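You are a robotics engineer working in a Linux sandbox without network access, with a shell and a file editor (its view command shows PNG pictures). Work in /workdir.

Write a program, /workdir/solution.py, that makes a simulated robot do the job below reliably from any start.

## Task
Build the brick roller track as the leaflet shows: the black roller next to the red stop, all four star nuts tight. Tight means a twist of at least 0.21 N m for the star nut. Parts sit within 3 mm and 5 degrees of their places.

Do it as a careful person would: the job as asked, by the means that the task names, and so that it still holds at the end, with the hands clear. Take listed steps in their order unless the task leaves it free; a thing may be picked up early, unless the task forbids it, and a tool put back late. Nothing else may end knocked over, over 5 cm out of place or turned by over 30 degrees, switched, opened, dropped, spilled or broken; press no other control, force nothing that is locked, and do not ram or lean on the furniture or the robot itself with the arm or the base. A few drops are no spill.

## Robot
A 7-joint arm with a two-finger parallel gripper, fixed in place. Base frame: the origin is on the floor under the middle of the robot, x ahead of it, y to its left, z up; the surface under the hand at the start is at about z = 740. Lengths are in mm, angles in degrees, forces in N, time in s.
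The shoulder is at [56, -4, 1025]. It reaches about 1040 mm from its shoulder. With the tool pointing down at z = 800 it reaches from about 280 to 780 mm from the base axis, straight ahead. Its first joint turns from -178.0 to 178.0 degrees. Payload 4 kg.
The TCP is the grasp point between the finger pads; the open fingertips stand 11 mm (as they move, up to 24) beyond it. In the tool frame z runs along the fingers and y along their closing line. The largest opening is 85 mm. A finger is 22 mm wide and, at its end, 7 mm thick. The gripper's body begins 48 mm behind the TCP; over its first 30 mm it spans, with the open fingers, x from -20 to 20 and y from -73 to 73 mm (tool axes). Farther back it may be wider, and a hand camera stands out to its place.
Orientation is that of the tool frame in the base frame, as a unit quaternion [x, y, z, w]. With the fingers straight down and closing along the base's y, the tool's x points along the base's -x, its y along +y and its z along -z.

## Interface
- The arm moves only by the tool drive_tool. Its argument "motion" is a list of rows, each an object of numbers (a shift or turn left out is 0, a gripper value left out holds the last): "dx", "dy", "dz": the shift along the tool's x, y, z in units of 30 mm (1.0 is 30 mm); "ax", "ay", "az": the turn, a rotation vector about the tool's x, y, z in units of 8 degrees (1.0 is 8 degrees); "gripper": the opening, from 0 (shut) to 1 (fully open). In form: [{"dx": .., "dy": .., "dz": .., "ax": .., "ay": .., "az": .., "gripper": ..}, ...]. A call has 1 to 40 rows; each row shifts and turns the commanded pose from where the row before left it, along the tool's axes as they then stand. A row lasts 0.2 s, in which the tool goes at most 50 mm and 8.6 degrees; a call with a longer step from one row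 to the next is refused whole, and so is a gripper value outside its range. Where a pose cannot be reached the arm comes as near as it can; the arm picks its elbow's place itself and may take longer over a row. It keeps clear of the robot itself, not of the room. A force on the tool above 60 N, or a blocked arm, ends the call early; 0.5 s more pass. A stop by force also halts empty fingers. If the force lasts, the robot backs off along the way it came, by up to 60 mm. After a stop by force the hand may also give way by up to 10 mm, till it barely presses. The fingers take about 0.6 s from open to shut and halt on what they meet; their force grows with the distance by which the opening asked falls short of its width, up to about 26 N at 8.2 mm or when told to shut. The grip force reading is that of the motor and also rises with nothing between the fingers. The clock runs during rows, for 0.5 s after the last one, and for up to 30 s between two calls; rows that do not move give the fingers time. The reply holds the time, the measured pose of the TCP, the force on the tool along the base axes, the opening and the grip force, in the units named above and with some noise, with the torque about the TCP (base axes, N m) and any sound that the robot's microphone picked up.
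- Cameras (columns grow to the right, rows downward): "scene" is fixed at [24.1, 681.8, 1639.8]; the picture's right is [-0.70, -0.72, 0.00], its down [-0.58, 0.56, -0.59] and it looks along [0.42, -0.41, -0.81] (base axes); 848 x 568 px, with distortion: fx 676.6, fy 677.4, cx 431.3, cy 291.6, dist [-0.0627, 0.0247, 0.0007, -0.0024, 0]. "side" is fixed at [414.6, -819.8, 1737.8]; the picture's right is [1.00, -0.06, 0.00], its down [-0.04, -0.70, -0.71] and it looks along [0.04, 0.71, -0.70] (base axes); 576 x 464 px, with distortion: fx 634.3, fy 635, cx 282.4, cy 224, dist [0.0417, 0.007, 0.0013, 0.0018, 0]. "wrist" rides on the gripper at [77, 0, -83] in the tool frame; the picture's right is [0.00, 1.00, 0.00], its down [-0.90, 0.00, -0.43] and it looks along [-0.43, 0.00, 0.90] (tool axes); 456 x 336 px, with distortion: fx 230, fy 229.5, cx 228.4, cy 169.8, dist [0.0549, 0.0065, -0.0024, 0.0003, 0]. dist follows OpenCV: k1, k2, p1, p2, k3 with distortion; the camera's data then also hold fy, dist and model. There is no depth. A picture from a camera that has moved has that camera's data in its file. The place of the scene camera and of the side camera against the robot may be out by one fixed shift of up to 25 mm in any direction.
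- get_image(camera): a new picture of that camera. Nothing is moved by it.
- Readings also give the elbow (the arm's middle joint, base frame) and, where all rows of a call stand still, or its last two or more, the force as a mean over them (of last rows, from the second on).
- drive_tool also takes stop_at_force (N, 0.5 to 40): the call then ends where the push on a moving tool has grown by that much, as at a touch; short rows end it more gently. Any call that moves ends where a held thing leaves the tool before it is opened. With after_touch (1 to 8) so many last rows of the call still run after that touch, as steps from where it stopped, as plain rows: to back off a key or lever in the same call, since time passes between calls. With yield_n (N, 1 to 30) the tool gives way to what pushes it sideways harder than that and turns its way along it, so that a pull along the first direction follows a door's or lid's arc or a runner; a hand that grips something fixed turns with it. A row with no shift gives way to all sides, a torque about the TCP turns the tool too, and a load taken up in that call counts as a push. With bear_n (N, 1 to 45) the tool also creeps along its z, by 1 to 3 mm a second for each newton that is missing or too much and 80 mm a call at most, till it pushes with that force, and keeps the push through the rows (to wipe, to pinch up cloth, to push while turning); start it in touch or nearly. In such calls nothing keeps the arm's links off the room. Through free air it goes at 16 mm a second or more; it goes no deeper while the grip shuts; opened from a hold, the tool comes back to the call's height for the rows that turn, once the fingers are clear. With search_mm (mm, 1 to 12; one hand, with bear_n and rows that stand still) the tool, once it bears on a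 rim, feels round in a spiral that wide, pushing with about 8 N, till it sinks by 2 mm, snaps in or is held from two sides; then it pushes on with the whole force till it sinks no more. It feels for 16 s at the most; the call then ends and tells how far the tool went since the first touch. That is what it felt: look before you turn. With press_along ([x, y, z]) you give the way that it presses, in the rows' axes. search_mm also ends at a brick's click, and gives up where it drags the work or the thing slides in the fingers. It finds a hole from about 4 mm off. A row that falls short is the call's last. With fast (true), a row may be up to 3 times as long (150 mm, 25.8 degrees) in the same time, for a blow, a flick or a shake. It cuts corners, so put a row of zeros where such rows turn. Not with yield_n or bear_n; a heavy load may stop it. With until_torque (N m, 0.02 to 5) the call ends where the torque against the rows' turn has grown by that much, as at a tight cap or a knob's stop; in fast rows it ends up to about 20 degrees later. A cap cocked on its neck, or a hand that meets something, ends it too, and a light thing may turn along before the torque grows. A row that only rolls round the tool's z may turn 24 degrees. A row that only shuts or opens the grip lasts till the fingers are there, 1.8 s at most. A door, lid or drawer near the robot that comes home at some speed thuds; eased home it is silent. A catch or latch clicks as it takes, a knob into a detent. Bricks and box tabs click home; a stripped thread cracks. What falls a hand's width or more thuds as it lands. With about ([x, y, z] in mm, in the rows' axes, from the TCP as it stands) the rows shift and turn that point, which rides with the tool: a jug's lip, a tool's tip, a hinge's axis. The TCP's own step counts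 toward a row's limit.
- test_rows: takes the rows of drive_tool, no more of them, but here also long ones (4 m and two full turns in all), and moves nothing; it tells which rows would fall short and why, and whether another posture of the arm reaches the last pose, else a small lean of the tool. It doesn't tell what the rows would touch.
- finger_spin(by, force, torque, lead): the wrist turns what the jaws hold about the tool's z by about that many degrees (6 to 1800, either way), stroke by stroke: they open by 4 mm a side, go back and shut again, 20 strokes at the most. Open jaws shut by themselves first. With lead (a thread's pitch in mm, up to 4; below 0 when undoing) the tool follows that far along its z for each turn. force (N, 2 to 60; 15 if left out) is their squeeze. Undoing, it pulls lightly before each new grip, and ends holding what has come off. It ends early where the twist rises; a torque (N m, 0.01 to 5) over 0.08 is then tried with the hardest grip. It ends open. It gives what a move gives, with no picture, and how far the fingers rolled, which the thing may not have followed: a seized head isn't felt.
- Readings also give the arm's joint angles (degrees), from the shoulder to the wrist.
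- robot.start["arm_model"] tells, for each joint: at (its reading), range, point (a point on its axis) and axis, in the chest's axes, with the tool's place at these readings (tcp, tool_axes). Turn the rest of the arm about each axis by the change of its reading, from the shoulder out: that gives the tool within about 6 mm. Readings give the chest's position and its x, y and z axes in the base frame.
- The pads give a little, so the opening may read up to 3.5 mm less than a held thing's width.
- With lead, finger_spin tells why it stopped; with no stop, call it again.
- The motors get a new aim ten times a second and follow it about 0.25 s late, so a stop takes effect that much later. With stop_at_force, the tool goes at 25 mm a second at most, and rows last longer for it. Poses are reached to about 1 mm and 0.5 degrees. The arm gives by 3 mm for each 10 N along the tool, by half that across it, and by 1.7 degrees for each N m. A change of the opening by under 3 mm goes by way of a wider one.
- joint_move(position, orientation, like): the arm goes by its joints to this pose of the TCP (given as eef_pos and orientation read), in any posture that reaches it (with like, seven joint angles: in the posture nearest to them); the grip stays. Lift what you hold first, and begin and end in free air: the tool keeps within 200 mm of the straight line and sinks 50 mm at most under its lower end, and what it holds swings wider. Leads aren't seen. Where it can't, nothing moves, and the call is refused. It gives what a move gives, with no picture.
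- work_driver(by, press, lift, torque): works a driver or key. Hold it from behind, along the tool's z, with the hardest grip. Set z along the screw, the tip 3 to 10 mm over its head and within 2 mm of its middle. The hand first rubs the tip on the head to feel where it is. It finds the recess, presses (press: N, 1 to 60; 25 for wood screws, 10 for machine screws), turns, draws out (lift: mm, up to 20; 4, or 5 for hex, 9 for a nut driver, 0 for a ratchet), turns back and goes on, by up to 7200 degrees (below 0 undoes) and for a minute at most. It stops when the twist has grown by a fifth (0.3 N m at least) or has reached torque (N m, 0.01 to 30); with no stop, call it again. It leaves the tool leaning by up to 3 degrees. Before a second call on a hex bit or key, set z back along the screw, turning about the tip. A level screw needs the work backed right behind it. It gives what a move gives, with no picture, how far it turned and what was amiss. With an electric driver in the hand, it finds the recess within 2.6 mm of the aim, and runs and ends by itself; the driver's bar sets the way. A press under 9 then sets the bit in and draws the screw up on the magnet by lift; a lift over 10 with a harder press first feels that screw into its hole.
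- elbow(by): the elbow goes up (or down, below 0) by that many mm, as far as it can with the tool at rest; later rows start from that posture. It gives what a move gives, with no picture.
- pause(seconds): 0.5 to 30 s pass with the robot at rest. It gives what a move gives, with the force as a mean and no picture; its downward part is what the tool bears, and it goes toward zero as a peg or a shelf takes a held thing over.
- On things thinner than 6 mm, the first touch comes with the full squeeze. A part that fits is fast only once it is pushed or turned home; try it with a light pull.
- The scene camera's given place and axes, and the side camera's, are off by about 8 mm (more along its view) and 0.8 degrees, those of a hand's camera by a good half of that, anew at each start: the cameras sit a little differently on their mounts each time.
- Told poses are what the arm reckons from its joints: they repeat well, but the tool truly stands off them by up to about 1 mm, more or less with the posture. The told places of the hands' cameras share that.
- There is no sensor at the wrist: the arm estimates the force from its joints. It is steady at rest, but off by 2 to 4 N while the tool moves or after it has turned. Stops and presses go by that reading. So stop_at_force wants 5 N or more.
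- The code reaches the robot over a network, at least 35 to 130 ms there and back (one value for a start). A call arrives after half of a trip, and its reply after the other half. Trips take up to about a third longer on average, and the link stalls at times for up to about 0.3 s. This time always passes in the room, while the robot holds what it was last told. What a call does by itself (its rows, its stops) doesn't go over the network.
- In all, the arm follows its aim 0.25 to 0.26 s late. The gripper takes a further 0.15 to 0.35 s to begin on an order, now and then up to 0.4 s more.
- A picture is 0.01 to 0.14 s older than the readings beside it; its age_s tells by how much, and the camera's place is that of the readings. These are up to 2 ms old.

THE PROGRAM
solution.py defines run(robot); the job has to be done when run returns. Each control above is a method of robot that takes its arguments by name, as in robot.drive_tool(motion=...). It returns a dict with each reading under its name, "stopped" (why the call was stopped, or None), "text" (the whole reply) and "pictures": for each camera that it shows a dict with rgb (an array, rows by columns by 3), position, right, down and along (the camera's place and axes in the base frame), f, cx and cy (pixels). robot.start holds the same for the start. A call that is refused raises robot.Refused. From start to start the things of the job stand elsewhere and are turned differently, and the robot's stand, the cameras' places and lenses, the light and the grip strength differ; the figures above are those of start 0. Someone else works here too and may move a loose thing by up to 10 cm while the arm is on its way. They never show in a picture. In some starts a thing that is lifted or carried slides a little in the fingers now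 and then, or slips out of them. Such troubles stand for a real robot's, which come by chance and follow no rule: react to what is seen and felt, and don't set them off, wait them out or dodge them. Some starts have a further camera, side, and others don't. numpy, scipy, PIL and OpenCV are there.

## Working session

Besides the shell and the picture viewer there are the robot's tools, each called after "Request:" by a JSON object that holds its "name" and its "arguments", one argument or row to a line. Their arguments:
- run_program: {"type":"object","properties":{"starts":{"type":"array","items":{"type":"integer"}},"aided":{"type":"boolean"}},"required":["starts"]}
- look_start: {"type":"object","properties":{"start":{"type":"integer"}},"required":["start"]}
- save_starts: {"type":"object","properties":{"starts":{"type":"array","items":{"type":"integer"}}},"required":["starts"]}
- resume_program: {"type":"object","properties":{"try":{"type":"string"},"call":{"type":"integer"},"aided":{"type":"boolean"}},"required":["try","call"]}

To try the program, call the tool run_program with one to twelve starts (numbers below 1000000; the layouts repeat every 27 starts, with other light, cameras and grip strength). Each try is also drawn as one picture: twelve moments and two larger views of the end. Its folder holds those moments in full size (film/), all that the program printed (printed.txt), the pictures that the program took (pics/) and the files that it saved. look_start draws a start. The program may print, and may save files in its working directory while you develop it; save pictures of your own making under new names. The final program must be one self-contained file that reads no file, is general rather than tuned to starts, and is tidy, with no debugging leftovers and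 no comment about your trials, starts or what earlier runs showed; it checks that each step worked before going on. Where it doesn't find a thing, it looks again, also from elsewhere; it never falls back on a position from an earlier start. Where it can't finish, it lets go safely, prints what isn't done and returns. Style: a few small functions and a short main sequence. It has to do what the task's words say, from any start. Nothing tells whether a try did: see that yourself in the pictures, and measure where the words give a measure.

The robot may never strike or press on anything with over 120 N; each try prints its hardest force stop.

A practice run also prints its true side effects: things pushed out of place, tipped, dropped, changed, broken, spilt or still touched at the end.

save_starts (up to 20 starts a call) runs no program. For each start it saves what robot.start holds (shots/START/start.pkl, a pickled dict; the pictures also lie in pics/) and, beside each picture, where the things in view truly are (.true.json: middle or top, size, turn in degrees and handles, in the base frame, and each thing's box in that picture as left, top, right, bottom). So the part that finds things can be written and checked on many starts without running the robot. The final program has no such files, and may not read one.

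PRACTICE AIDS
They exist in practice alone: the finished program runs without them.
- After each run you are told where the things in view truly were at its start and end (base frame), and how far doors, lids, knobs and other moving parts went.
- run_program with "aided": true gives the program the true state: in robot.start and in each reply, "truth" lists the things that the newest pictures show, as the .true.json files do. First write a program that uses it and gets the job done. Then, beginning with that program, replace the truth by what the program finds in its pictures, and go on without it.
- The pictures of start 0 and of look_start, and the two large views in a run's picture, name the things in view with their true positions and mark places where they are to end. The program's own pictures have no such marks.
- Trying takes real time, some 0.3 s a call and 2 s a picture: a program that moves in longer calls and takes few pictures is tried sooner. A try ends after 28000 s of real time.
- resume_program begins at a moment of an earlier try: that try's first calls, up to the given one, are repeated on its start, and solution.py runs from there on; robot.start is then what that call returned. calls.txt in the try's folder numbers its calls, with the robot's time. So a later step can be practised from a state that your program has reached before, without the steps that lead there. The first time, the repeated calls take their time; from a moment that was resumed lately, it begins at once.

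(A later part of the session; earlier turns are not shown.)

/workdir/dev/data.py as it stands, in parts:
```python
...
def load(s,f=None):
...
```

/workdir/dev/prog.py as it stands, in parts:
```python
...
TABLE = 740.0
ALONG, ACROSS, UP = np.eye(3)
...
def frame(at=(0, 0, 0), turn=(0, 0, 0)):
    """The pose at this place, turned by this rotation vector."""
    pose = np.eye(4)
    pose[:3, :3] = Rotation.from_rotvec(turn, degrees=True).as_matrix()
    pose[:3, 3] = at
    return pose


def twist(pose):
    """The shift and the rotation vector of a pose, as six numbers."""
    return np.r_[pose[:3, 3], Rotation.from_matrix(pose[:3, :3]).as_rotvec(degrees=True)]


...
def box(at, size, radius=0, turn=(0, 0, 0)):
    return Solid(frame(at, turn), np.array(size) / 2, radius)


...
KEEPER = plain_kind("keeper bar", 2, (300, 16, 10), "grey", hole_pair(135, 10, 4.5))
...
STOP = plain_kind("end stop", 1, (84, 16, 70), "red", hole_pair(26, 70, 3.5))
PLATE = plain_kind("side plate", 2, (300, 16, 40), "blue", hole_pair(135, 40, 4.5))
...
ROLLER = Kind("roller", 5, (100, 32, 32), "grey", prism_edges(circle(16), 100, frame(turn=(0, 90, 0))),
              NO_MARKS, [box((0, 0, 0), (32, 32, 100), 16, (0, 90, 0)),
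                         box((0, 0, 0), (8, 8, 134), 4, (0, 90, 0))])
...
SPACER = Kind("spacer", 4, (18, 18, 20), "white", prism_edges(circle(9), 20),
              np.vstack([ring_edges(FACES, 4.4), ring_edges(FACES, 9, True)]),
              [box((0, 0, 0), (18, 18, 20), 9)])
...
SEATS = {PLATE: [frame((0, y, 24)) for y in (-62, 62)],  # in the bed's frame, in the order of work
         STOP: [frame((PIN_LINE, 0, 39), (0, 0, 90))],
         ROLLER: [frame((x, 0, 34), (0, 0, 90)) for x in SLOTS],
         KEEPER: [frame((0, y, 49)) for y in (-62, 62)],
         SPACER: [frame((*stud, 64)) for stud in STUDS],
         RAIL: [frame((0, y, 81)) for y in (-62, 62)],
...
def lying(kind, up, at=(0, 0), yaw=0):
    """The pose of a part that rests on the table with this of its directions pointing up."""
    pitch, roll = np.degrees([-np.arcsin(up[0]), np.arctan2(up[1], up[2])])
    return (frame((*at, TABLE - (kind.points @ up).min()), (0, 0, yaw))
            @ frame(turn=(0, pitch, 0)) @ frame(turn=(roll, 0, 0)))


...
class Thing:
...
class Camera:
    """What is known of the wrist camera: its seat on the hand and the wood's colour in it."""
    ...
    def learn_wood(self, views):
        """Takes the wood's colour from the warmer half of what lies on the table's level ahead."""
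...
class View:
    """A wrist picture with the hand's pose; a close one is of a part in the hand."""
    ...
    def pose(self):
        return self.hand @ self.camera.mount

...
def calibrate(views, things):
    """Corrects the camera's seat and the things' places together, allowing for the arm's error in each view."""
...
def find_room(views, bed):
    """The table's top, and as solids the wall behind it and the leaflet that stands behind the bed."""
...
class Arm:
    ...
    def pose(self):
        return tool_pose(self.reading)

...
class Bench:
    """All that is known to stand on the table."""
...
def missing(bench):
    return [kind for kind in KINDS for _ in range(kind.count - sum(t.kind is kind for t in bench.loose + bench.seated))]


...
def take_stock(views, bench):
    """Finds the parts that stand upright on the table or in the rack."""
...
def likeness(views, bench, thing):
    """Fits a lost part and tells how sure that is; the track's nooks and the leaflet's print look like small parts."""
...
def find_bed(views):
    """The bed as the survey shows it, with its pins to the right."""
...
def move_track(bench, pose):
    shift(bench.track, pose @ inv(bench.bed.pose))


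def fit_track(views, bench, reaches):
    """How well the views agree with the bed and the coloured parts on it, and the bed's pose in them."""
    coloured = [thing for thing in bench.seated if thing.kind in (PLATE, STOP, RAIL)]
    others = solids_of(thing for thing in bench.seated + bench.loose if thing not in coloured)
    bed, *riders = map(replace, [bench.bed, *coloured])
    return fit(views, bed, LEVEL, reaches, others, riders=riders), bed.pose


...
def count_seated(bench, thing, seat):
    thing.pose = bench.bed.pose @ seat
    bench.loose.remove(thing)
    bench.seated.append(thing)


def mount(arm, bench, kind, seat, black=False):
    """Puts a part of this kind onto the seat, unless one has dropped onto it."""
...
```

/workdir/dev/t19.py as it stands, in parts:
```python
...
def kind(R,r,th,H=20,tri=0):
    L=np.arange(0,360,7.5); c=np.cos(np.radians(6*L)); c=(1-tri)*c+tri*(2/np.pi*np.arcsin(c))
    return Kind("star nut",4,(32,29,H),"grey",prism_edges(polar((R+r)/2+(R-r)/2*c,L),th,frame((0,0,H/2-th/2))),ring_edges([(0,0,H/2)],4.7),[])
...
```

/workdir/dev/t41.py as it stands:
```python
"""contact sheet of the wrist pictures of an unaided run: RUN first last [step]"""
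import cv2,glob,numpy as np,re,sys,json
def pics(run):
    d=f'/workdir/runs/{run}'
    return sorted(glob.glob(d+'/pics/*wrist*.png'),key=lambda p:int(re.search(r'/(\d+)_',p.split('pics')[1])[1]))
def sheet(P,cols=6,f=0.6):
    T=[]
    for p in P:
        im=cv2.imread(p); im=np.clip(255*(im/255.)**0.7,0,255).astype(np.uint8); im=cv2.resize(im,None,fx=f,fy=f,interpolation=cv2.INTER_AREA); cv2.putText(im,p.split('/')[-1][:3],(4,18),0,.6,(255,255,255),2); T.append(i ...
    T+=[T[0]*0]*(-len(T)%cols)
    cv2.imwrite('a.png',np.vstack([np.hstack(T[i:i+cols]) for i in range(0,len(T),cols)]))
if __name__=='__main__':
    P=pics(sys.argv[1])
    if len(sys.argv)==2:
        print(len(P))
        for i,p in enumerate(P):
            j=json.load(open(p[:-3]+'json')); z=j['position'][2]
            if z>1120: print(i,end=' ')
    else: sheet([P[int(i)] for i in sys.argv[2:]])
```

Request:
{"name": "run_program", "arguments": {
  "starts": [78,79,80,81,82,83,84,85,86,87,88,89]
}}

```text
start 78: the program ran to its end; ended at 2203 s after 1274 calls; force stops 0; side effects: none; picture: runs/053_start78/film.png
truly, at the start (base frame, mm): track bed middle [578.0, 177.0, 791.0], turned -92.0 degrees; slotted side plate middle [455.0, 420.0, 760.0], turned 175.0 degrees; keeper bar middle [319.0, 618.0, 745.0], turned 92.0 degrees; guide rail middle [593.0, 502.0, 747.0], turned 173.0 degrees; slotted side plate middle [473.0, -29.0, 760.0], turned 1.0 degrees; keeper bar middle [517.0, -74.0, 745.0], turned 2.0 degrees; guide rail middle [498.0, -125.0, 747.0], turned 0.0 degrees; steel roller middle [405.0, 201.0, 759.0], turned -90.0 degrees; steel roller middle [405.0, 149.0, 759.0], turned -90.0 degrees; steel roller middle [405.0, 97.0, 759.0], turned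 -90.0 degrees; steel roller middle [405.0, 304.0, 759.0], turned -90.0 degrees; brake roller middle [405.0, 253.0, 759.0], turned -90.0 degrees; end stop middle [392.0, 38.0, 775.0], turned -100.0 degrees; spacer middle [570.0, 630.0, 750.0], turned 55.0 degrees; spacer middle [313.0, 18.0, 750.0], turned -86.0 degrees; spacer middle [413.0, 602.0, 750.0], turned 171.0 degrees
truly, at the end (base frame, mm): track bed middle [553.0, 176.0, 791.0], turned -92.0 degrees; slotted side plate middle [615.0, 173.0, 768.0], turned -92.0 degrees; keeper bar middle [615.0, 174.0, 793.0], turned 88.0 degrees; guide rail middle [615.0, 173.0, 825.0], turned -92.0 degrees; slotted side plate middle [490.0, 179.0, 768.0], turned 88.0 degrees; keeper bar middle [491.0, 179.0, 793.0], turned 88.0 degrees; guide rail middle [491.0, 178.0, 825.0], turned 88.0 degrees; steel roller middle [553.0, 176.0, 778.0], turned -93.0 degrees; steel roller middle [551.0, 124.0, 778.0], turned -93.0 degrees; steel roller middle [557.0, 280.0, 778.0], turned -93.0 degrees; steel roller middle [556.0, 227.0, 778.0], turned -92.0 degrees; brake roller middle [548.0, 71.0, 778.0], turned -93.0 degrees; end stop middle [548.0, 34.0, 783.0], turned -92.0 degrees; spacer middle [621.0, 308.0, 808.0], turned -42.0 degrees; spacer middle [485.0, 43.0, 808.0], turned 6.0 degrees; spacer middle [496.0, 313.0, 808.0], turned 68.0 degrees
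Trouble: stopped in row 8: the held thing left the tool; the commanded pose is now the measured one
The track is built.

start 79: the program ran to its end; ended at 2271 s after 1284 calls; force stops 0; side effects: none; picture: runs/053_start79/film.png
truly, at the start (base frame, mm): track bed middle [578.0, 250.0, 791.0], turned -90.0 degrees; slotted side plate middle [488.0, 470.0, 760.0], turned -9.0 degrees; keeper bar middle [486.0, 526.0, 745.0], turned 0.0 degrees; guide rail middle [604.0, 579.0, 747.0], turned -177.0 degrees; slotted side plate middle [485.0, 28.0, 760.0], turned -7.0 degrees; keeper bar middle [561.0, -41.0, 745.0], turned 0.0 degrees; guide rail middle [507.0, -84.0, 747.0], turned -1.0 degrees; steel roller middle [405.0, 251.0, 759.0], turned -90.0 degrees; steel roller middle [405.0, 199.0, 759.0], turned -90.0 degrees; steel roller middle [405.0, 147.0, 759.0], turned -90.0 degrees; steel roller middle [405.0, 354.0, 759.0], turned -90.0 degrees; brake roller middle [405.0, 303.0, 759.0], turned -90.0 degrees; end stop middle [381.0, 86.0, 775.0], turned -91.0 degrees; spacer middle [617.0, 731.0, 750.0], turned 114.0 degrees; spacer middle [345.0, -38.0, 750.0], turned -139.0 degrees; spacer middle [346.0, 679.0, 750.0], turned -75.0 degrees
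truly, at the end (base frame, mm): track bed middle [548.0, 249.0, 791.0], turned -91.0 degrees; slotted side plate middle [486.0, 249.0, 768.0], turned 89.0 degrees; keeper bar middle [486.0, 250.0, 793.0], turned 89.0 degrees; guide rail middle [610.0, 247.0, 825.0], turned -91.0 degrees; slotted side plate middle [611.0, 248.0, 768.0], turned 89.0 degrees; keeper bar middle [611.0, 247.0, 793.0], turned 89.0 degrees; guide rail middle [487.0, 249.0, 825.0], turned 89.0 degrees; steel roller middle [548.0, 249.0, 778.0], turned -91.0 degrees; steel roller middle [548.0, 197.0, 778.0], turned -91.0 degrees; steel roller middle [549.0, 353.0, 778.0], turned -91.0 degrees; steel roller middle [549.0, 300.0, 778.0], turned -91.0 degrees; brake roller middle [547.0, 144.0, 778.0], turned -91.0 degrees; end stop middle [547.0, 107.0, 783.0], turned -90.0 degrees; spacer middle [612.0, 383.0, 808.0], turned 29.0 degrees; spacer middle [609.0, 113.0, 808.0], turned 111.0 degrees; spacer middle [487.0, 385.0, 808.0], turned -166.0 degrees
Trouble: no spacer was found
The track is built.

start 80: the program ran to its end; ended at 2337 s after 1301 calls; force stops 0; side effects: none; picture: runs/053_start80/film.png
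truly, at the start (base frame, mm): track bed middle [728.0, 200.0, 791.0], turned -90.0 degrees; slotted side plate middle [616.0, 593.0, 760.0], turned 11.0 degrees; keeper bar middle [666.0, 480.0, 745.0], turned 1.0 degrees; guide rail middle [648.0, 525.0, 747.0], turned 0.0 degrees; slotted side plate middle [648.0, -25.0, 760.0], turned 0.0 degrees; keeper bar middle [704.0, -238.0, 745.0], turned 7.0 degrees; guide rail middle [651.0, -122.0, 747.0], turned -2.0 degrees; steel roller middle [555.0, 201.0, 759.0], turned -90.0 degrees; steel roller middle [555.0, 149.0, 759.0], turned -90.0 degrees; steel roller middle [555.0, 97.0, 759.0], turned -90.0 degrees; steel roller middle [555.0, 304.0, 759.0], turned -90.0 degrees; brake roller middle [555.0, 253.0, 759.0], turned -90.0 degrees; end stop middle [527.0, 45.0, 775.0], turned -98.0 degrees; spacer middle [762.0, 668.0, 750.0], turned 33.0 degrees; spacer middle [734.0, 7.0, 750.0], turned 109.0 degrees; spacer middle [602.0, 433.0, 750.0], turned -170.0 degrees
truly, at the end (base frame, mm): track bed middle [697.0, 198.0, 791.0], turned -89.0 degrees; slotted side plate middle [760.0, 199.0, 768.0], turned 91.0 degrees; keeper bar middle [635.0, 197.0, 793.0], turned 91.0 degrees; guide rail middle [759.0, 199.0, 825.0], turned 90.0 degrees; slotted side plate middle [635.0, 197.0, 768.0], turned 91.0 degrees; keeper bar middle [760.0, 199.0, 793.0], turned 91.0 degrees; guide rail middle [636.0, 197.0, 825.0], turned 91.0 degrees; steel roller middle [698.0, 198.0, 778.0], turned -89.0 degrees; steel roller middle [698.0, 146.0, 778.0], turned -89.0 degrees; steel roller middle [695.0, 302.0, 778.0], turned -89.0 degrees; steel roller middle [697.0, 250.0, 778.0], turned -89.0 degrees; brake roller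 middle [698.0, 93.0, 778.0], turned -89.0 degrees; end stop middle [699.0, 56.0, 783.0], turned -89.0 degrees; spacer middle [634.0, 333.0, 808.0], turned -57.0 degrees; spacer middle [637.0, 63.0, 808.0], turned 10.0 degrees; spacer middle [758.0, 334.0, 808.0], turned 155.0 degrees
Trouble: the spacer is not where it was seen
The track is built.

start 81: the program ran to its end; ended at 2155 s after 1221 calls; force stops 0; side effects: none; picture: runs/053_start81/film.png
truly, at the start (base frame, mm): track bed middle [578.0, 250.0, 791.0], turned -90.0 degrees; slotted side plate middle [518.0, 489.0, 760.0], turned -1.0 degrees; keeper bar middle [545.0, 537.0, 745.0], turned -2.0 degrees; guide rail middle [519.0, 590.0, 747.0], turned 0.0 degrees; slotted side plate middle [494.0, 35.0, 760.0], turned -2.0 degrees; keeper bar middle [491.0, -34.0, 745.0], turned -3.0 degrees; guide rail middle [541.0, -90.0, 747.0], turned -3.0 degrees; steel roller middle [405.0, 251.0, 759.0], turned -90.0 degrees; steel roller middle [405.0, 199.0, 759.0], turned -90.0 degrees; steel roller middle [405.0, 147.0, 759.0], turned -90.0 degrees; steel roller middle [405.0, 353.0, 759.0], turned -90.0 degrees; brake roller middle [405.0, 303.0, 759.0], turned -90.0 degrees; end stop middle [438.0, 91.0, 775.0], turned -101.0 degrees; spacer middle [719.0, 633.0, 750.0], turned -98.0 degrees; spacer middle [334.0, 89.0, 750.0], turned 170.0 degrees; spacer middle [436.0, 660.0, 750.0], turned 53.0 degrees
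truly, at the end (base frame, mm): track bed middle [562.0, 250.0, 791.0], turned -90.0 degrees; slotted side plate middle [625.0, 250.0, 768.0], turned 90.0 degrees; keeper bar middle [625.0, 250.0, 793.0], turned 90.0 degrees; guide rail middle [500.0, 250.0, 825.0], turned 90.0 degrees; slotted side plate middle [499.0, 250.0, 768.0], turned 90.0 degrees; keeper bar middle [500.0, 250.0, 793.0], turned 90.0 degrees; guide rail middle [624.0, 249.0, 825.0], turned 90.0 degrees; steel roller middle [562.0, 250.0, 778.0], turned -90.0 degrees; steel roller middle [563.0, 198.0, 778.0], turned -90.0 degrees; steel roller middle [563.0, 354.0, 778.0], turned -90.0 degrees; steel roller middle [561.0, 301.0, 778.0], turned -90.0 degrees; brake roller middle [561.0, 145.0, 778.0], turned -90.0 degrees; end stop middle [562.0, 108.0, 783.0], turned -90.0 degrees; spacer middle [625.0, 384.0, 808.0], turned 173.0 degrees; spacer middle [500.0, 115.0, 808.0], turned 80.0 degrees; spacer middle [501.0, 385.0, 808.0], turned -36.0 degrees
The track is built.

start 82: the program ran to its end; ended at 2376 s after 1343 calls; force stops 0; side effects: none; picture: runs/053_start82/film.png
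truly, at the start (base frame, mm): track bed middle [715.0, 169.0, 791.0], turned -91.0 degrees; slotted side plate middle [646.0, 372.0, 760.0], turned -1.0 degrees; keeper bar middle [635.0, 437.0, 745.0], turned -2.0 degrees; guide rail middle [664.0, 500.0, 747.0], turned 8.0 degrees; slotted side plate middle [636.0, -61.0, 760.0], turned 2.0 degrees; keeper bar middle [616.0, -115.0, 745.0], turned -6.0 degrees; guide rail middle [647.0, -186.0, 747.0], turned -1.0 degrees; steel roller middle [555.0, 151.0, 759.0], turned -90.0 degrees; steel roller middle [555.0, 99.0, 759.0], turned -90.0 degrees; steel roller middle [555.0, 47.0, 759.0], turned -90.0 degrees; steel roller middle [555.0, 254.0, 759.0], turned -90.0 degrees; brake roller middle [555.0, 203.0, 759.0], turned -90.0 degrees; end stop middle [545.0, -12.0, 775.0], turned -79.0 degrees; spacer middle [581.0, 312.0, 750.0], turned -80.0 degrees; spacer middle [675.0, -244.0, 750.0], turned 28.0 degrees; spacer middle [819.0, 428.0, 750.0], turned 14.0 degrees
truly, at the end (base frame, mm): track bed middle [702.0, 168.0, 791.0], turned -91.0 degrees; slotted side plate middle [640.0, 169.0, 768.0], turned 89.0 degrees; keeper bar middle [641.0, 169.0, 793.0], turned 89.0 degrees; guide rail middle [641.0, 170.0, 825.0], turned 89.0 degrees; slotted side plate middle [765.0, 166.0, 768.0], turned 89.0 degrees; keeper bar middle [765.0, 167.0, 793.0], turned 89.0 degrees; guide rail middle [764.0, 167.0, 825.0], turned 89.0 degrees; steel roller middle [703.0, 167.0, 778.0], turned -91.0 degrees; steel roller middle [702.0, 116.0, 778.0], turned -91.0 degrees; steel roller middle [704.0, 272.0, 778.0], turned -91.0 degrees; steel roller middle [703.0, 220.0, 778.0], turned -91.0 degrees; brake roller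 middle [700.0, 63.0, 778.0], turned -91.0 degrees; end stop middle [699.0, 27.0, 783.0], turned -91.0 degrees; spacer middle [643.0, 305.0, 808.0], turned -172.0 degrees; spacer middle [638.0, 35.0, 808.0], turned 7.0 degrees; spacer middle [767.0, 302.0, 808.0], turned -67.0 degrees
Trouble: stopped in row 1: the held thing left the tool; the commanded pose is now the measured one
Trouble: the spacer is not where it was seen
The track is built.

start 83: the program ran to its end; ended at 2190 s after 1237 calls; force stops 0; side effects: none; picture: runs/053_start83/film.png
truly, at the start (base frame, mm): track bed middle [628.0, 200.0, 791.0], turned -90.0 degrees; slotted side plate middle [554.0, 419.0, 760.0], turned 0.0 degrees; keeper bar middle [553.0, 465.0, 745.0], turned 0.0 degrees; guide rail middle [523.0, 529.0, 747.0], turned 179.0 degrees; slotted side plate middle [552.0, -31.0, 760.0], turned 4.0 degrees; keeper bar middle [571.0, -80.0, 745.0], turned 2.0 degrees; guide rail middle [535.0, -135.0, 747.0], turned 3.0 degrees; steel roller middle [455.0, 201.0, 759.0], turned -90.0 degrees; steel roller middle [455.0, 149.0, 759.0], turned -90.0 degrees; steel roller middle [455.0, 97.0, 759.0], turned -90.0 degrees; steel roller middle [455.0, 304.0, 759.0], turned -90.0 degrees; brake roller middle [455.0, 253.0, 759.0], turned -90.0 degrees; end stop middle [421.0, 28.0, 775.0], turned -75.0 degrees; spacer middle [447.0, 360.0, 750.0], turned 104.0 degrees; spacer middle [513.0, -185.0, 750.0], turned -85.0 degrees; spacer middle [719.0, 593.0, 750.0], turned -7.0 degrees
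truly, at the end (base frame, mm): track bed middle [598.0, 200.0, 791.0], turned -90.0 degrees; slotted side plate middle [535.0, 199.0, 768.0], turned 90.0 degrees; keeper bar middle [536.0, 200.0, 793.0], turned 90.0 degrees; guide rail middle [536.0, 200.0, 825.0], turned -90.0 degrees; slotted side plate middle [660.0, 200.0, 768.0], turned 90.0 degrees; keeper bar middle [659.0, 200.0, 793.0], turned 90.0 degrees; guide rail middle [659.0, 199.0, 825.0], turned 90.0 degrees; steel roller middle [597.0, 200.0, 778.0], turned -90.0 degrees; steel roller middle [597.0, 148.0, 778.0], turned -90.0 degrees; steel roller middle [597.0, 304.0, 778.0], turned -90.0 degrees; steel roller middle [598.0, 251.0, 778.0], turned -90.0 degrees; brake roller middle [597.0, 95.0, 778.0], turned -90.0 degrees; end stop middle [597.0, 58.0, 783.0], turned -89.0 degrees; spacer middle [660.0, 334.0, 808.0], turned 33.0 degrees; spacer middle [536.0, 64.0, 808.0], turned -101.0 degrees; spacer middle [536.0, 334.0, 808.0], turned -102.0 degrees
The track is built.

start 84: the program ran to its end; ended at 2521 s after 1438 calls; force stops 0; side effects: none; picture: runs/053_start84/film.png
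truly, at the start (base frame, mm): track bed middle [620.0, 272.0, 791.0], turned -91.0 degrees; slotted side plate middle [548.0, 525.0, 760.0], turned 0.0 degrees; keeper bar middle [601.0, 566.0, 745.0], turned 0.0 degrees; guide rail middle [446.0, 742.0, 747.0], turned -99.0 degrees; slotted side plate middle [668.0, -130.0, 760.0], turned 178.0 degrees; keeper bar middle [570.0, 17.0, 745.0], turned -3.0 degrees; guide rail middle [551.0, -33.0, 747.0], turned 0.0 degrees; steel roller middle [455.0, 301.0, 759.0], turned -90.0 degrees; steel roller middle [455.0, 249.0, 759.0], turned -90.0 degrees; steel roller middle [455.0, 197.0, 759.0], turned -90.0 degrees; steel roller middle [455.0, 404.0, 759.0], turned -90.0 degrees; brake roller middle [455.0, 353.0, 759.0], turned -90.0 degrees; end stop middle [418.0, 133.0, 775.0], turned -96.0 degrees; spacer middle [595.0, 722.0, 750.0], turned -144.0 degrees; spacer middle [406.0, 80.0, 750.0], turned 81.0 degrees; spacer middle [499.0, 473.0, 750.0], turned 160.0 degrees
truly, at the end (base frame, mm): track bed middle [599.0, 273.0, 791.0], turned -91.0 degrees; slotted side plate middle [536.0, 274.0, 768.0], turned 89.0 degrees; keeper bar middle [660.0, 272.0, 793.0], turned 89.0 degrees; guide rail middle [660.0, 272.0, 825.0], turned -91.0 degrees; slotted side plate middle [661.0, 272.0, 768.0], turned -91.0 degrees; keeper bar middle [537.0, 274.0, 793.0], turned 89.0 degrees; guide rail middle [537.0, 273.0, 825.0], turned 89.0 degrees; steel roller middle [599.0, 325.0, 778.0], turned -91.0 degrees; steel roller middle [598.0, 274.0, 778.0], turned -91.0 degrees; steel roller middle [598.0, 222.0, 778.0], turned -91.0 degrees; steel roller middle [600.0, 377.0, 778.0], turned -91.0 degrees; brake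 roller middle [597.0, 169.0, 778.0], turned -91.0 degrees; end stop middle [596.0, 130.0, 783.0], turned -91.0 degrees; spacer middle [539.0, 409.0, 808.0], turned 127.0 degrees; spacer middle [534.0, 138.0, 808.0], turned 127.0 degrees; spacer middle [662.0, 407.0, 808.0], turned 92.0 degrees
Trouble: stopped in row 5: the held thing left the tool; the commanded pose is now the measured one
Trouble: stopped in row 12: the held thing left the tool; the commanded pose is now the measured one
The track is built.

start 85: the program ran to its end; ended at 2140 s after 1166 calls; force stops 0; side effects: none; picture: runs/053_start85/film.png
truly, at the start (base frame, mm): track bed middle [622.0, 142.0, 791.0], turned -89.0 degrees; slotted side plate middle [548.0, 369.0, 760.0], turned 7.0 degrees; keeper bar middle [559.0, 424.0, 745.0], turned 0.0 degrees; guide rail middle [634.0, 473.0, 747.0], turned 179.0 degrees; slotted side plate middle [554.0, -76.0, 760.0], turned 2.0 degrees; keeper bar middle [544.0, -120.0, 745.0], turned -1.0 degrees; guide rail middle [362.0, -260.0, 747.0], turned -89.0 degrees; steel roller middle [455.0, 151.0, 759.0], turned -90.0 degrees; steel roller middle [455.0, 99.0, 759.0], turned -90.0 degrees; steel roller middle [455.0, 47.0, 759.0], turned -90.0 degrees; steel roller middle [455.0, 254.0, 759.0], turned -90.0 degrees; brake roller middle [455.0, 203.0, 759.0], turned -90.0 degrees; end stop middle [448.0, -12.0, 775.0], turned -98.0 degrees; spacer middle [554.0, 624.0, 750.0], turned 156.0 degrees; spacer middle [668.0, -262.0, 750.0], turned 8.0 degrees; spacer middle [416.0, 461.0, 750.0], turned -172.0 degrees
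truly, at the end (base frame, mm): track bed middle [604.0, 142.0, 791.0], turned -89.0 degrees; slotted side plate middle [666.0, 143.0, 768.0], turned 91.0 degrees; keeper bar middle [666.0, 143.0, 793.0], turned 91.0 degrees; guide rail middle [557.0, 500.0, 747.0], turned 178.0 degrees; slotted side plate middle [541.0, 141.0, 768.0], turned 91.0 degrees; keeper bar middle [542.0, 141.0, 793.0], turned 91.0 degrees; guide rail middle [362.0, -260.0, 747.0], turned -89.0 degrees; steel roller middle [603.0, 143.0, 778.0], turned -89.0 degrees; steel roller middle [605.0, 91.0, 778.0], turned -89.0 degrees; steel roller middle [602.0, 247.0, 778.0], turned -89.0 degrees; steel roller middle [603.0, 195.0, 778.0], turned -89.0 degrees; brake roller middle [606.0, 38.0, 778.0], turned -89.0 degrees; end stop middle [607.0, 0.0, 783.0], turned -89.0 degrees; spacer middle [539.0, 275.0, 808.0], turned 69.0 degrees; spacer middle [694.0, 18.0, 748.0], turned 135.0 degrees; spacer middle [664.0, 278.0, 808.0], turned 156.0 degrees
Trouble: stopped in row 9: the held thing left the tool; the commanded pose is now the measured one
Trouble: the side plate is not where it was seen
Trouble: stopped in row 17: the held thing left the tool; the commanded pose is now the measured one
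Trouble: stopped in row 12: the held thing left the tool; the commanded pose is now the measured one
Trouble: no spacer was found
Trouble: the spacer cannot be taken where it lies
Trouble: the spacer cannot be taken where it lies
Trouble: the spacer cannot be taken where it lies
Trouble: the spacer cannot be taken where it lies
Trouble: no spacer was found
Trouble: the spacer cannot be taken where it lies
Trouble: the spacer cannot be taken where it lies
Trouble: the spacer cannot be taken where it lies
Stopped (too many tries). Not done: spacer 4, guide rail 1, guide rail 2, star nut 1, tightening star nut 1, measuring the bed after star nut 1, star nut 2, tightening star nut 2, measuring the bed after star nut 2, star nut 3, tightening star nut 3, measuring the bed after star nut 3, star nut 4, tightening star nut 4, measuring the bed after star nut 4

start 86: the program ran to its end; ended at 2186 s after 1246 calls; force stops 0; side effects: none; picture: runs/053_start86/film.png
truly, at the start (base frame, mm): track bed middle [624.0, 261.0, 791.0], turned -90.0 degrees; slotted side plate middle [547.0, 458.0, 760.0], turned 0.0 degrees; keeper bar middle [532.0, 531.0, 745.0], turned -1.0 degrees; guide rail middle [549.0, 577.0, 747.0], turned -2.0 degrees; slotted side plate middle [549.0, 32.0, 760.0], turned 5.0 degrees; keeper bar middle [568.0, -23.0, 745.0], turned 3.0 degrees; guide rail middle [678.0, -86.0, 747.0], turned -1.0 degrees; steel roller middle [455.0, 251.0, 759.0], turned -90.0 degrees; steel roller middle [455.0, 199.0, 759.0], turned -90.0 degrees; steel roller middle [455.0, 147.0, 759.0], turned -90.0 degrees; steel roller middle [455.0, 354.0, 759.0], turned -90.0 degrees; brake roller middle [455.0, 303.0, 759.0], turned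 -90.0 degrees; end stop middle [441.0, 82.0, 775.0], turned -99.0 degrees; spacer middle [533.0, 691.0, 750.0], turned -3.0 degrees; spacer middle [561.0, -151.0, 750.0], turned 52.0 degrees; spacer middle [355.0, 439.0, 750.0], turned 73.0 degrees
truly, at the end (base frame, mm): track bed middle [600.0, 260.0, 791.0], turned -90.0 degrees; slotted side plate middle [537.0, 260.0, 768.0], turned 90.0 degrees; keeper bar middle [537.0, 260.0, 793.0], turned 90.0 degrees; guide rail middle [538.0, 260.0, 825.0], turned 89.0 degrees; slotted side plate middle [662.0, 259.0, 768.0], turned 90.0 degrees; keeper bar middle [662.0, 259.0, 793.0], turned 90.0 degrees; guide rail middle [662.0, 259.0, 825.0], turned 89.0 degrees; steel roller middle [600.0, 260.0, 778.0], turned -90.0 degrees; steel roller middle [600.0, 208.0, 778.0], turned -91.0 degrees; steel roller middle [601.0, 364.0, 778.0], turned -90.0 degrees; steel roller middle [600.0, 312.0, 778.0], turned -90.0 degrees; brake roller middle [599.0, 155.0, 778.0], turned -90.0 degrees; end stop middle [599.0, 118.0, 783.0], turned -90.0 degrees; spacer middle [539.0, 395.0, 808.0], turned -93.0 degrees; spacer middle [537.0, 124.0, 808.0], turned 20.0 degrees; spacer middle [663.0, 393.0, 808.0], turned -20.0 degrees
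The track is built.

start 87: the program ran to its end; ended at 2379 s after 1384 calls; force stops 0; side effects: none; picture: runs/053_start87/film.png
truly, at the start (base frame, mm): track bed middle [625.0, 275.0, 791.0], turned -89.0 degrees; slotted side plate middle [545.0, 486.0, 760.0], turned 2.0 degrees; keeper bar middle [554.0, 531.0, 745.0], turned 4.0 degrees; guide rail middle [548.0, 575.0, 747.0], turned 0.0 degrees; slotted side plate middle [528.0, 11.0, 760.0], turned 4.0 degrees; keeper bar middle [600.0, -41.0, 745.0], turned 178.0 degrees; guide rail middle [616.0, -175.0, 747.0], turned -3.0 degrees; steel roller middle [455.0, 251.0, 759.0], turned -90.0 degrees; steel roller middle [455.0, 199.0, 759.0], turned -90.0 degrees; steel roller middle [455.0, 147.0, 759.0], turned -90.0 degrees; steel roller middle [455.0, 354.0, 759.0], turned -90.0 degrees; brake roller middle [455.0, 303.0, 759.0], turned -90.0 degrees; end stop middle [450.0, 57.0, 775.0], turned -96.0 degrees; spacer middle [549.0, 704.0, 750.0], turned -174.0 degrees; spacer middle [614.0, -127.0, 750.0], turned 64.0 degrees; spacer middle [386.0, 436.0, 750.0], turned 139.0 degrees
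truly, at the end (base frame, mm): track bed middle [599.0, 273.0, 791.0], turned -90.0 degrees; slotted side plate middle [536.0, 273.0, 768.0], turned 90.0 degrees; keeper bar middle [537.0, 274.0, 793.0], turned 90.0 degrees; guide rail middle [537.0, 274.0, 825.0], turned 90.0 degrees; slotted side plate middle [661.0, 273.0, 768.0], turned 90.0 degrees; keeper bar middle [660.0, 274.0, 793.0], turned -90.0 degrees; guide rail middle [660.0, 273.0, 825.0], turned 90.0 degrees; steel roller middle [599.0, 274.0, 778.0], turned -90.0 degrees; steel roller middle [599.0, 221.0, 778.0], turned -90.0 degrees; steel roller middle [598.0, 377.0, 778.0], turned -90.0 degrees; steel roller middle [599.0, 325.0, 778.0], turned -90.0 degrees; brake roller middle [599.0, 168.0, 778.0], turned -90.0 degrees; end stop middle [598.0, 132.0, 783.0], turned -90.0 degrees; spacer middle [537.0, 408.0, 808.0], turned 93.0 degrees; spacer middle [536.0, 138.0, 808.0], turned 35.0 degrees; spacer middle [661.0, 408.0, 808.0], turned 53.0 degrees
Trouble: stopped in row 5: the held thing left the tool; the commanded pose is now the measured one
Trouble: stopped in row 10: the held thing left the tool; the commanded pose is now the measured one
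The track is built.

start 88: the program ran to its end; ended at 2106 s after 1211 calls; force stops 0; side effects: none; picture: runs/053_start88/film.png
truly, at the start (base frame, mm): track bed middle [669.0, 186.0, 791.0], turned -91.0 degrees; slotted side plate middle [610.0, 436.0, 760.0], turned -180.0 degrees; keeper bar middle [593.0, 470.0, 745.0], turned 0.0 degrees; guide rail middle [626.0, 518.0, 747.0], turned -4.0 degrees; slotted side plate middle [573.0, -34.0, 760.0], turned 3.0 degrees; keeper bar middle [598.0, -75.0, 745.0], turned 0.0 degrees; guide rail middle [612.0, -276.0, 747.0], turned -3.0 degrees; steel roller middle [505.0, 201.0, 759.0], turned -90.0 degrees; steel roller middle [505.0, 149.0, 759.0], turned -90.0 degrees; steel roller middle [505.0, 97.0, 759.0], turned -90.0 degrees; steel roller middle [505.0, 304.0, 759.0], turned -90.0 degrees; brake roller middle [505.0, 253.0, 759.0], turned -90.0 degrees; end stop middle [472.0, 22.0, 775.0], turned -112.0 degrees; spacer middle [564.0, 368.0, 750.0], turned 170.0 degrees; spacer middle [623.0, -157.0, 750.0], turned 91.0 degrees; spacer middle [758.0, 599.0, 750.0], turned 58.0 degrees
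truly, at the end (base frame, mm): track bed middle [651.0, 184.0, 791.0], turned -92.0 degrees; slotted side plate middle [714.0, 182.0, 768.0], turned -92.0 degrees; keeper bar middle [713.0, 182.0, 793.0], turned 88.0 degrees; guide rail middle [589.0, 186.0, 825.0], turned 88.0 degrees; slotted side plate middle [589.0, 186.0, 768.0], turned 88.0 degrees; keeper bar middle [589.0, 186.0, 793.0], turned 88.0 degrees; guide rail middle [713.0, 182.0, 825.0], turned 88.0 degrees; steel roller middle [651.0, 184.0, 778.0], turned -92.0 degrees; steel roller middle [650.0, 132.0, 778.0], turned -92.0 degrees; steel roller middle [654.0, 288.0, 778.0], turned -92.0 degrees; steel roller middle [653.0, 235.0, 778.0], turned -92.0 degrees; brake roller middle [648.0, 79.0, 778.0], turned -92.0 degrees; end stop middle [647.0, 42.0, 783.0], turned -91.0 degrees; spacer middle [716.0, 317.0, 808.0], turned 136.0 degrees; spacer middle [585.0, 50.0, 808.0], turned 62.0 degrees; spacer middle [593.0, 320.0, 808.0], turned -34.0 degrees
The track is built.

start 89: the program ran to its end; ended at 2226 s after 1268 calls; force stops 0; side effects: none; picture: runs/053_start89/film.png
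truly, at the start (base frame, mm): track bed middle [570.0, 179.0, 791.0], turned -91.0 degrees; slotted side plate middle [504.0, 424.0, 760.0], turned -2.0 degrees; keeper bar middle [503.0, 684.0, 745.0], turned 173.0 degrees; guide rail middle [498.0, 525.0, 747.0], turned 0.0 degrees; slotted side plate middle [481.0, -36.0, 760.0], turned 0.0 degrees; keeper bar middle [499.0, -83.0, 745.0], turned -3.0 degrees; guide rail middle [586.0, -130.0, 747.0], turned 1.0 degrees; steel roller middle [405.0, 201.0, 759.0], turned -90.0 degrees; steel roller middle [405.0, 149.0, 759.0], turned -90.0 degrees; steel roller middle [405.0, 97.0, 759.0], turned -90.0 degrees; steel roller middle [405.0, 304.0, 759.0], turned -90.0 degrees; brake roller middle [405.0, 253.0, 759.0], turned -90.0 degrees; end stop middle [407.0, 41.0, 775.0], turned -98.0 degrees; spacer middle [550.0, 484.0, 750.0], turned -58.0 degrees; spacer middle [334.0, 9.0, 750.0], turned -83.0 degrees; spacer middle [403.0, 487.0, 750.0], turned 49.0 degrees
truly, at the end (base frame, mm): track bed middle [550.0, 179.0, 791.0], turned -91.0 degrees; slotted side plate middle [613.0, 178.0, 768.0], turned 89.0 degrees; keeper bar middle [612.0, 178.0, 793.0], turned -91.0 degrees; guide rail middle [612.0, 178.0, 825.0], turned 88.0 degrees; slotted side plate middle [488.0, 181.0, 768.0], turned 89.0 degrees; keeper bar middle [489.0, 181.0, 793.0], turned 89.0 degrees; guide rail middle [489.0, 179.0, 825.0], turned 89.0 degrees; steel roller middle [550.0, 179.0, 778.0], turned -92.0 degrees; steel roller middle [549.0, 127.0, 778.0], turned -91.0 degrees; steel roller middle [553.0, 283.0, 778.0], turned -91.0 degrees; steel roller middle [551.0, 231.0, 778.0], turned -91.0 degrees; brake roller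 middle [548.0, 75.0, 778.0], turned -91.0 degrees; end stop middle [547.0, 37.0, 783.0], turned -91.0 degrees; spacer middle [615.0, 312.0, 808.0], turned -144.0 degrees; spacer middle [486.0, 45.0, 808.0], turned -14.0 degrees; spacer middle [492.0, 315.0, 808.0], turned -51.0 degrees
Trouble: the star nut is not where it was seen
The track is built.
```

```bash
cd /workdir/dev; cat t40.py | head -30; python3 t41.py 053_start85; echo; ls ../runs/053_start85/film; tail -3 ../runs/053_start85/calls.txt
```

```text
import numpy as np
# bed x y yaw | plates | keepers | rails | steel rollers | brake | stop | spacers   (true end positions)
D={66:"655 271 -93|592 274 717 268|593 274 717 268|593 274 716 267|654 271 652 219 660 375 657 323|650 168|647 129|599 409 586 139 723 402",
67:"658 198 -91|721 197 595 198|595 199 721 198|719 198 596 199|658 198 656 146 659 301 659 249|658 93|657 56|721 333 719 62 597 334",
68:"552 236 -89|615 238 489 235|614 238 490 235|613 238 490 236|552 236 552 185 550 341 551 288|553 133|555 94|488 370 616 103 611 372",
69:"601 290 -90|664 291 539 291|663 291 540 291|663 291 540 290|602 291 601 239 601 394 601 342|601 186|602 148|539 425 540 155 663 155",
70:"554 170 -88|491 169 616 173|492 169 616 173|616 172 492 168|554 171 555 119 551 275 552 223|557 67|559 29|612 308 496 34 488 304",
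71:"602 264 -91|539 266 664 264|540 265 664 264|540 266 664 264|602 265 601 213 604 369 603 317|600 160|600 123|542 401 537 130 667 399",
72:"599 271 -89|536 270 662 272|537 271 662 272|537 271 661 272|600 272 601 220 599 376 599 324|601 168|601 129|536 406 663 137 659 407",
73:"649 198 -92|711 196 586 200|586 200 711 197|710 197 587 199|649 198 648 146 651 302 650 250|646 94|646 56|714 331 708 62 590 334",
74:"601 285 -88|539 284 664 287|539 283 663 287|540 284 663 287|603 234 599 338 598 390 601 285|603 181|605 143|535 419 667 151 543 149",
75:"552 200 -90|490 200 615 201|614 201 491 200|614 201 491 200|553 201 553 149 551 305 552 252|553 96|554 58|490 335 616 66 614 336",
76:"598 249 -90|661 248 536 249|537 250 661 249|536 250 660 248|599 249 598 197 599 353 599 301|597 144|598 108|661 383 659 113 536 114",
77:"601 183 -91|663 181 538 183|663 182 538 183|662 182 539 183|601 182 600 130 602 287 601 234|599 78|599 41|663 317 537 48 540 318"}
S=[[(0,62),(0,-62)]]*3+[[(52,0),(0,0),(-52,0),(-104,0)],[(104,0)],[(142,0)],[(x,y) for x in(135,-135) for y in(62,-62)]]
def check(D):
  for s,t in D.items():
    g=[np.array(x.split(),float) for x in t.split('|')]; best=None
    for a in np.radians(g[0][2]+np.linspace(-.5,.5,11)):   # the bed's turn is told to a whole degree
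        R=np.array([[np.cos(a),-np.sin(a)],[np.sin(a),np.cos(a)]])
        e=[np.linalg.norm(((p.reshape(-1,2)-g[0][:2])@R)[:,None]-np.array(q),axis=2).min(1) for p,q in zip(g[1:],S)]
        c=sum((x**2).sum() for x in e)
        if best is None or c<best[0]: best=c,[round(float(x.max()),1) for x in e]
    print(s,best[1])
if __name__=='__main__': check(D)
374
1 2 3 4 5 6 7 8 9 34 35 36 37 38 39 40 41 42 61 62 63 64 65 66 67 68 69 149 150 151 152 153 154 155 156 157 194 195 196 197 198 199 200 201 202 215 216 217 218 219 220 221 222 223 235 236 237 238 239 240 241 242 243 255 256 257 258 259 260 261 262 263 275 276 277 278 279 280 281 282 283 295 296 297 298 299 300 301 302 303 314 315 316 317 318 319 320 321 322 334 335 336 337 338 339 340 341 342 354 355 356 357 358 359 360 361 362 
00_0s.png
01_49s.png
02_98s.png
03_160s.png
04_287s.png
05_481s.png
06_662s.png
07_915s.png
08_1180s.png
09_1483s.png
10_1767s.png
11_2140s.png
1164 2137.5 s drive_tool
1165 2138.2 s drive_tool
1166 2139.5 s drive_tool
```

View /workdir/runs/053_start85/film.png

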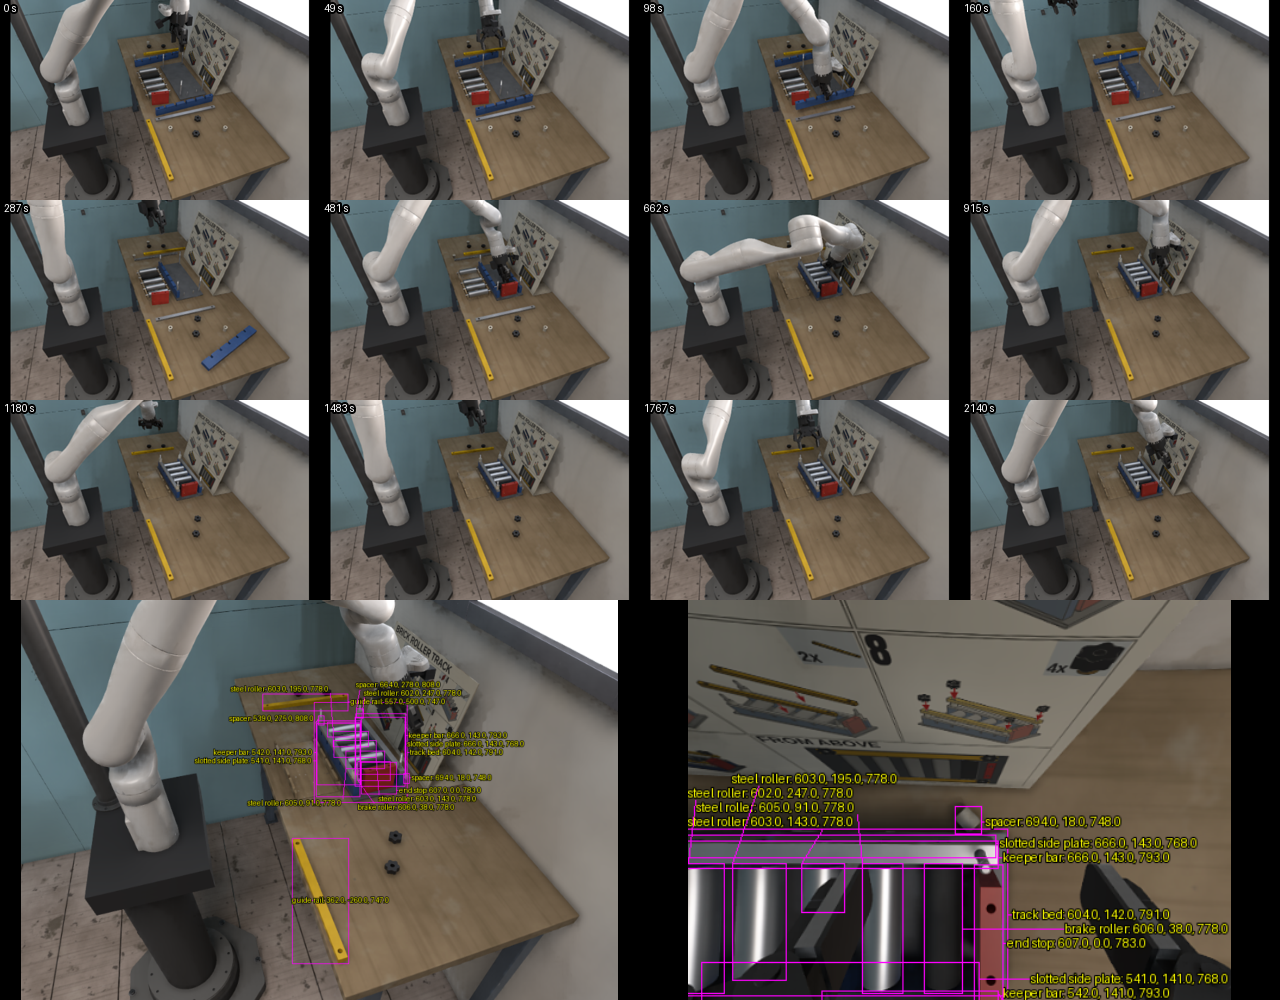

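```bash
cd /workdir/dev; export OMP_NUM_THREADS=1; cat > t43.py <<'E'
import json,pickle,sys,numpy as np,cv2
from t41 import pics,sheet
import prog; from prog import *
np.set_printoptions(precision=2,suppress=True,linewidth=200)
P=pics('053_start85')
st=pickle.load(open('/workdir/shots/0/start.pkl','rb'))
cam=Camera(st); told=cam.mount.copy()
def view(i):
    j=json.load(open(P[i][:-3]+'json')); j['rgb']=cv2.imread(P[i])[...,::-1]
    ax=Rotation.from_matrix(np.transpose([j[k] for k in("right","down","along")]))
    return View(cam,j,frame(j['position'],ax.as_rotvec(degrees=True))@inv(told),85)
V=lambda a,b:[view(i) for i in range(a,b+1)]
print([(i,P[i].split('/')[-1][:4]) for i in range(186,236)])
sheet([P[i] for i in (190,191,192,193,208,209,210,211,212,229,230,231)],4,0.8)
views=V(1,9); cam.learn_wood(views); bed=find_bed(views); bench=Bench(bed,*find_room(views,bed))
views+=V(10,14); calibrate(views,[bed]); bench.top,bench.room=find_room(views,bed); take_stock(views,bench)
x,y=np.median([t.pose[:2,3] for t in bench.loose if t.kind is ROLLER],0)
bench.rack=[box((x,y,TABLE),(128,260,6)),*(box((x+s,y,TABLE+13),(8,260,26)) for s in(60,-60))]
views+=V(15,18); calibrate(views,[bed]+[t for t in bench.loose if t.kind is not ROLLER])
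print([k.name for k in missing(bench)])
for k in(PLATE,STOP,ROLLER,KEEPER,SPACER):
    for s in SEATS[k][:3 if k is SPACER else 9]: count_seated(bench,next(t for t in bench.loose if t.kind is k),s)
bench.loose=[t for t in bench.loose if t.kind is not SPACER]
move_track(bench,frame((-18,0,0))@bed.pose)
a,p=fit_track(V(224,228),bench,(12,8,6,4,3,2,2)); move_track(bench,p); print(a,twist(p),twist(bench.room[0].pose))
for t in bench.loose: print(t.kind.name,t.pose[:3,3])
for c in(229,249,269):
    t=Thing(SPACER,lying(SPACER,ACROSS,(694,18),0)); q=likeness(V(c,c+4),bench,t); print(q,t.pose[:3,3],t.pose[:3,2])
bench.loose.append(t)
pickle.dump((cam.mount,cam.wood,bench.bed.pose,bench.top,bench.room,bench.rack,[(t.kind.name,t.pose,t.black,t.astray) for t in bench.loose],[(t.kind.name,t.pose,t.black,False) for t in bench.seated]),open('b85.pkl','wb'))
E
time python3 t43.py; cat wrapper.py
```

```text
[(186, '669_'), (187, '672_'), (188, '675_'), (189, '680_'), (190, '687_'), (191, '689_'), (192, '691_'), (193, '694_'), (194, '705_'), (195, '707_'), (196, '709_'), (197, '711_'), (198, '713_'), (199, '715_'), (200, '717_'), (201, '719_'), (202, '721_'), (203, '724_'), (204, '727_'), (205, '730_'), (206, '733_'), (207, '736_'), (208, '740_'), (209, '743_'), (210, '746_'), (211, '749_'), (212, '752_'), (213, '755_'), (214, '765_'), (215, '773_'), (216, '775_'), (217, '777_'), (218, '779_'), (219, '781_'), (220, '783_'), (221, '785_'), (222, '787_'), (223, '789_'), (224, '792_'), (225, '795_'), (226, '798_'), (227, '801_'), (228, '805_'), (229, '808_'), (230, '811_'), (231, '814_'), (232, '817_'), (233, '820_'), (234, '824_'), (235, '832_')]
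[]
0.8350785340314136 [604.59 142.25 744.     0.     0.   -88.78] [787.76 168.   880.05   0.    16.     0.  ]
guide rail [634.65 474.55 747.  ]
guide rail [ 364.54 -259.81  747.  ]
star nut [546.5  564.92 749.5 ]
star nut [ 533.71 -251.3   749.5 ]
star nut [ 577.58 -174.09  749.5 ]
star nut [645.5  539.63 749.5 ]
-0.05000000000000002 [694.    18.   748.54] [ 0. -1.  0.]
-0.05000000000000002 [694.    18.   748.54] [ 0. -1.  0.]
-0.05000000000000002 [694.    18.   748.54] [ 0. -1.  0.]
import sys; sys.path.insert(0,'/workdir/dev')
import harness
def run(robot): harness.main(robot)
real	0m22.745s
user	0m22.238s
sys	0m0.619s
```

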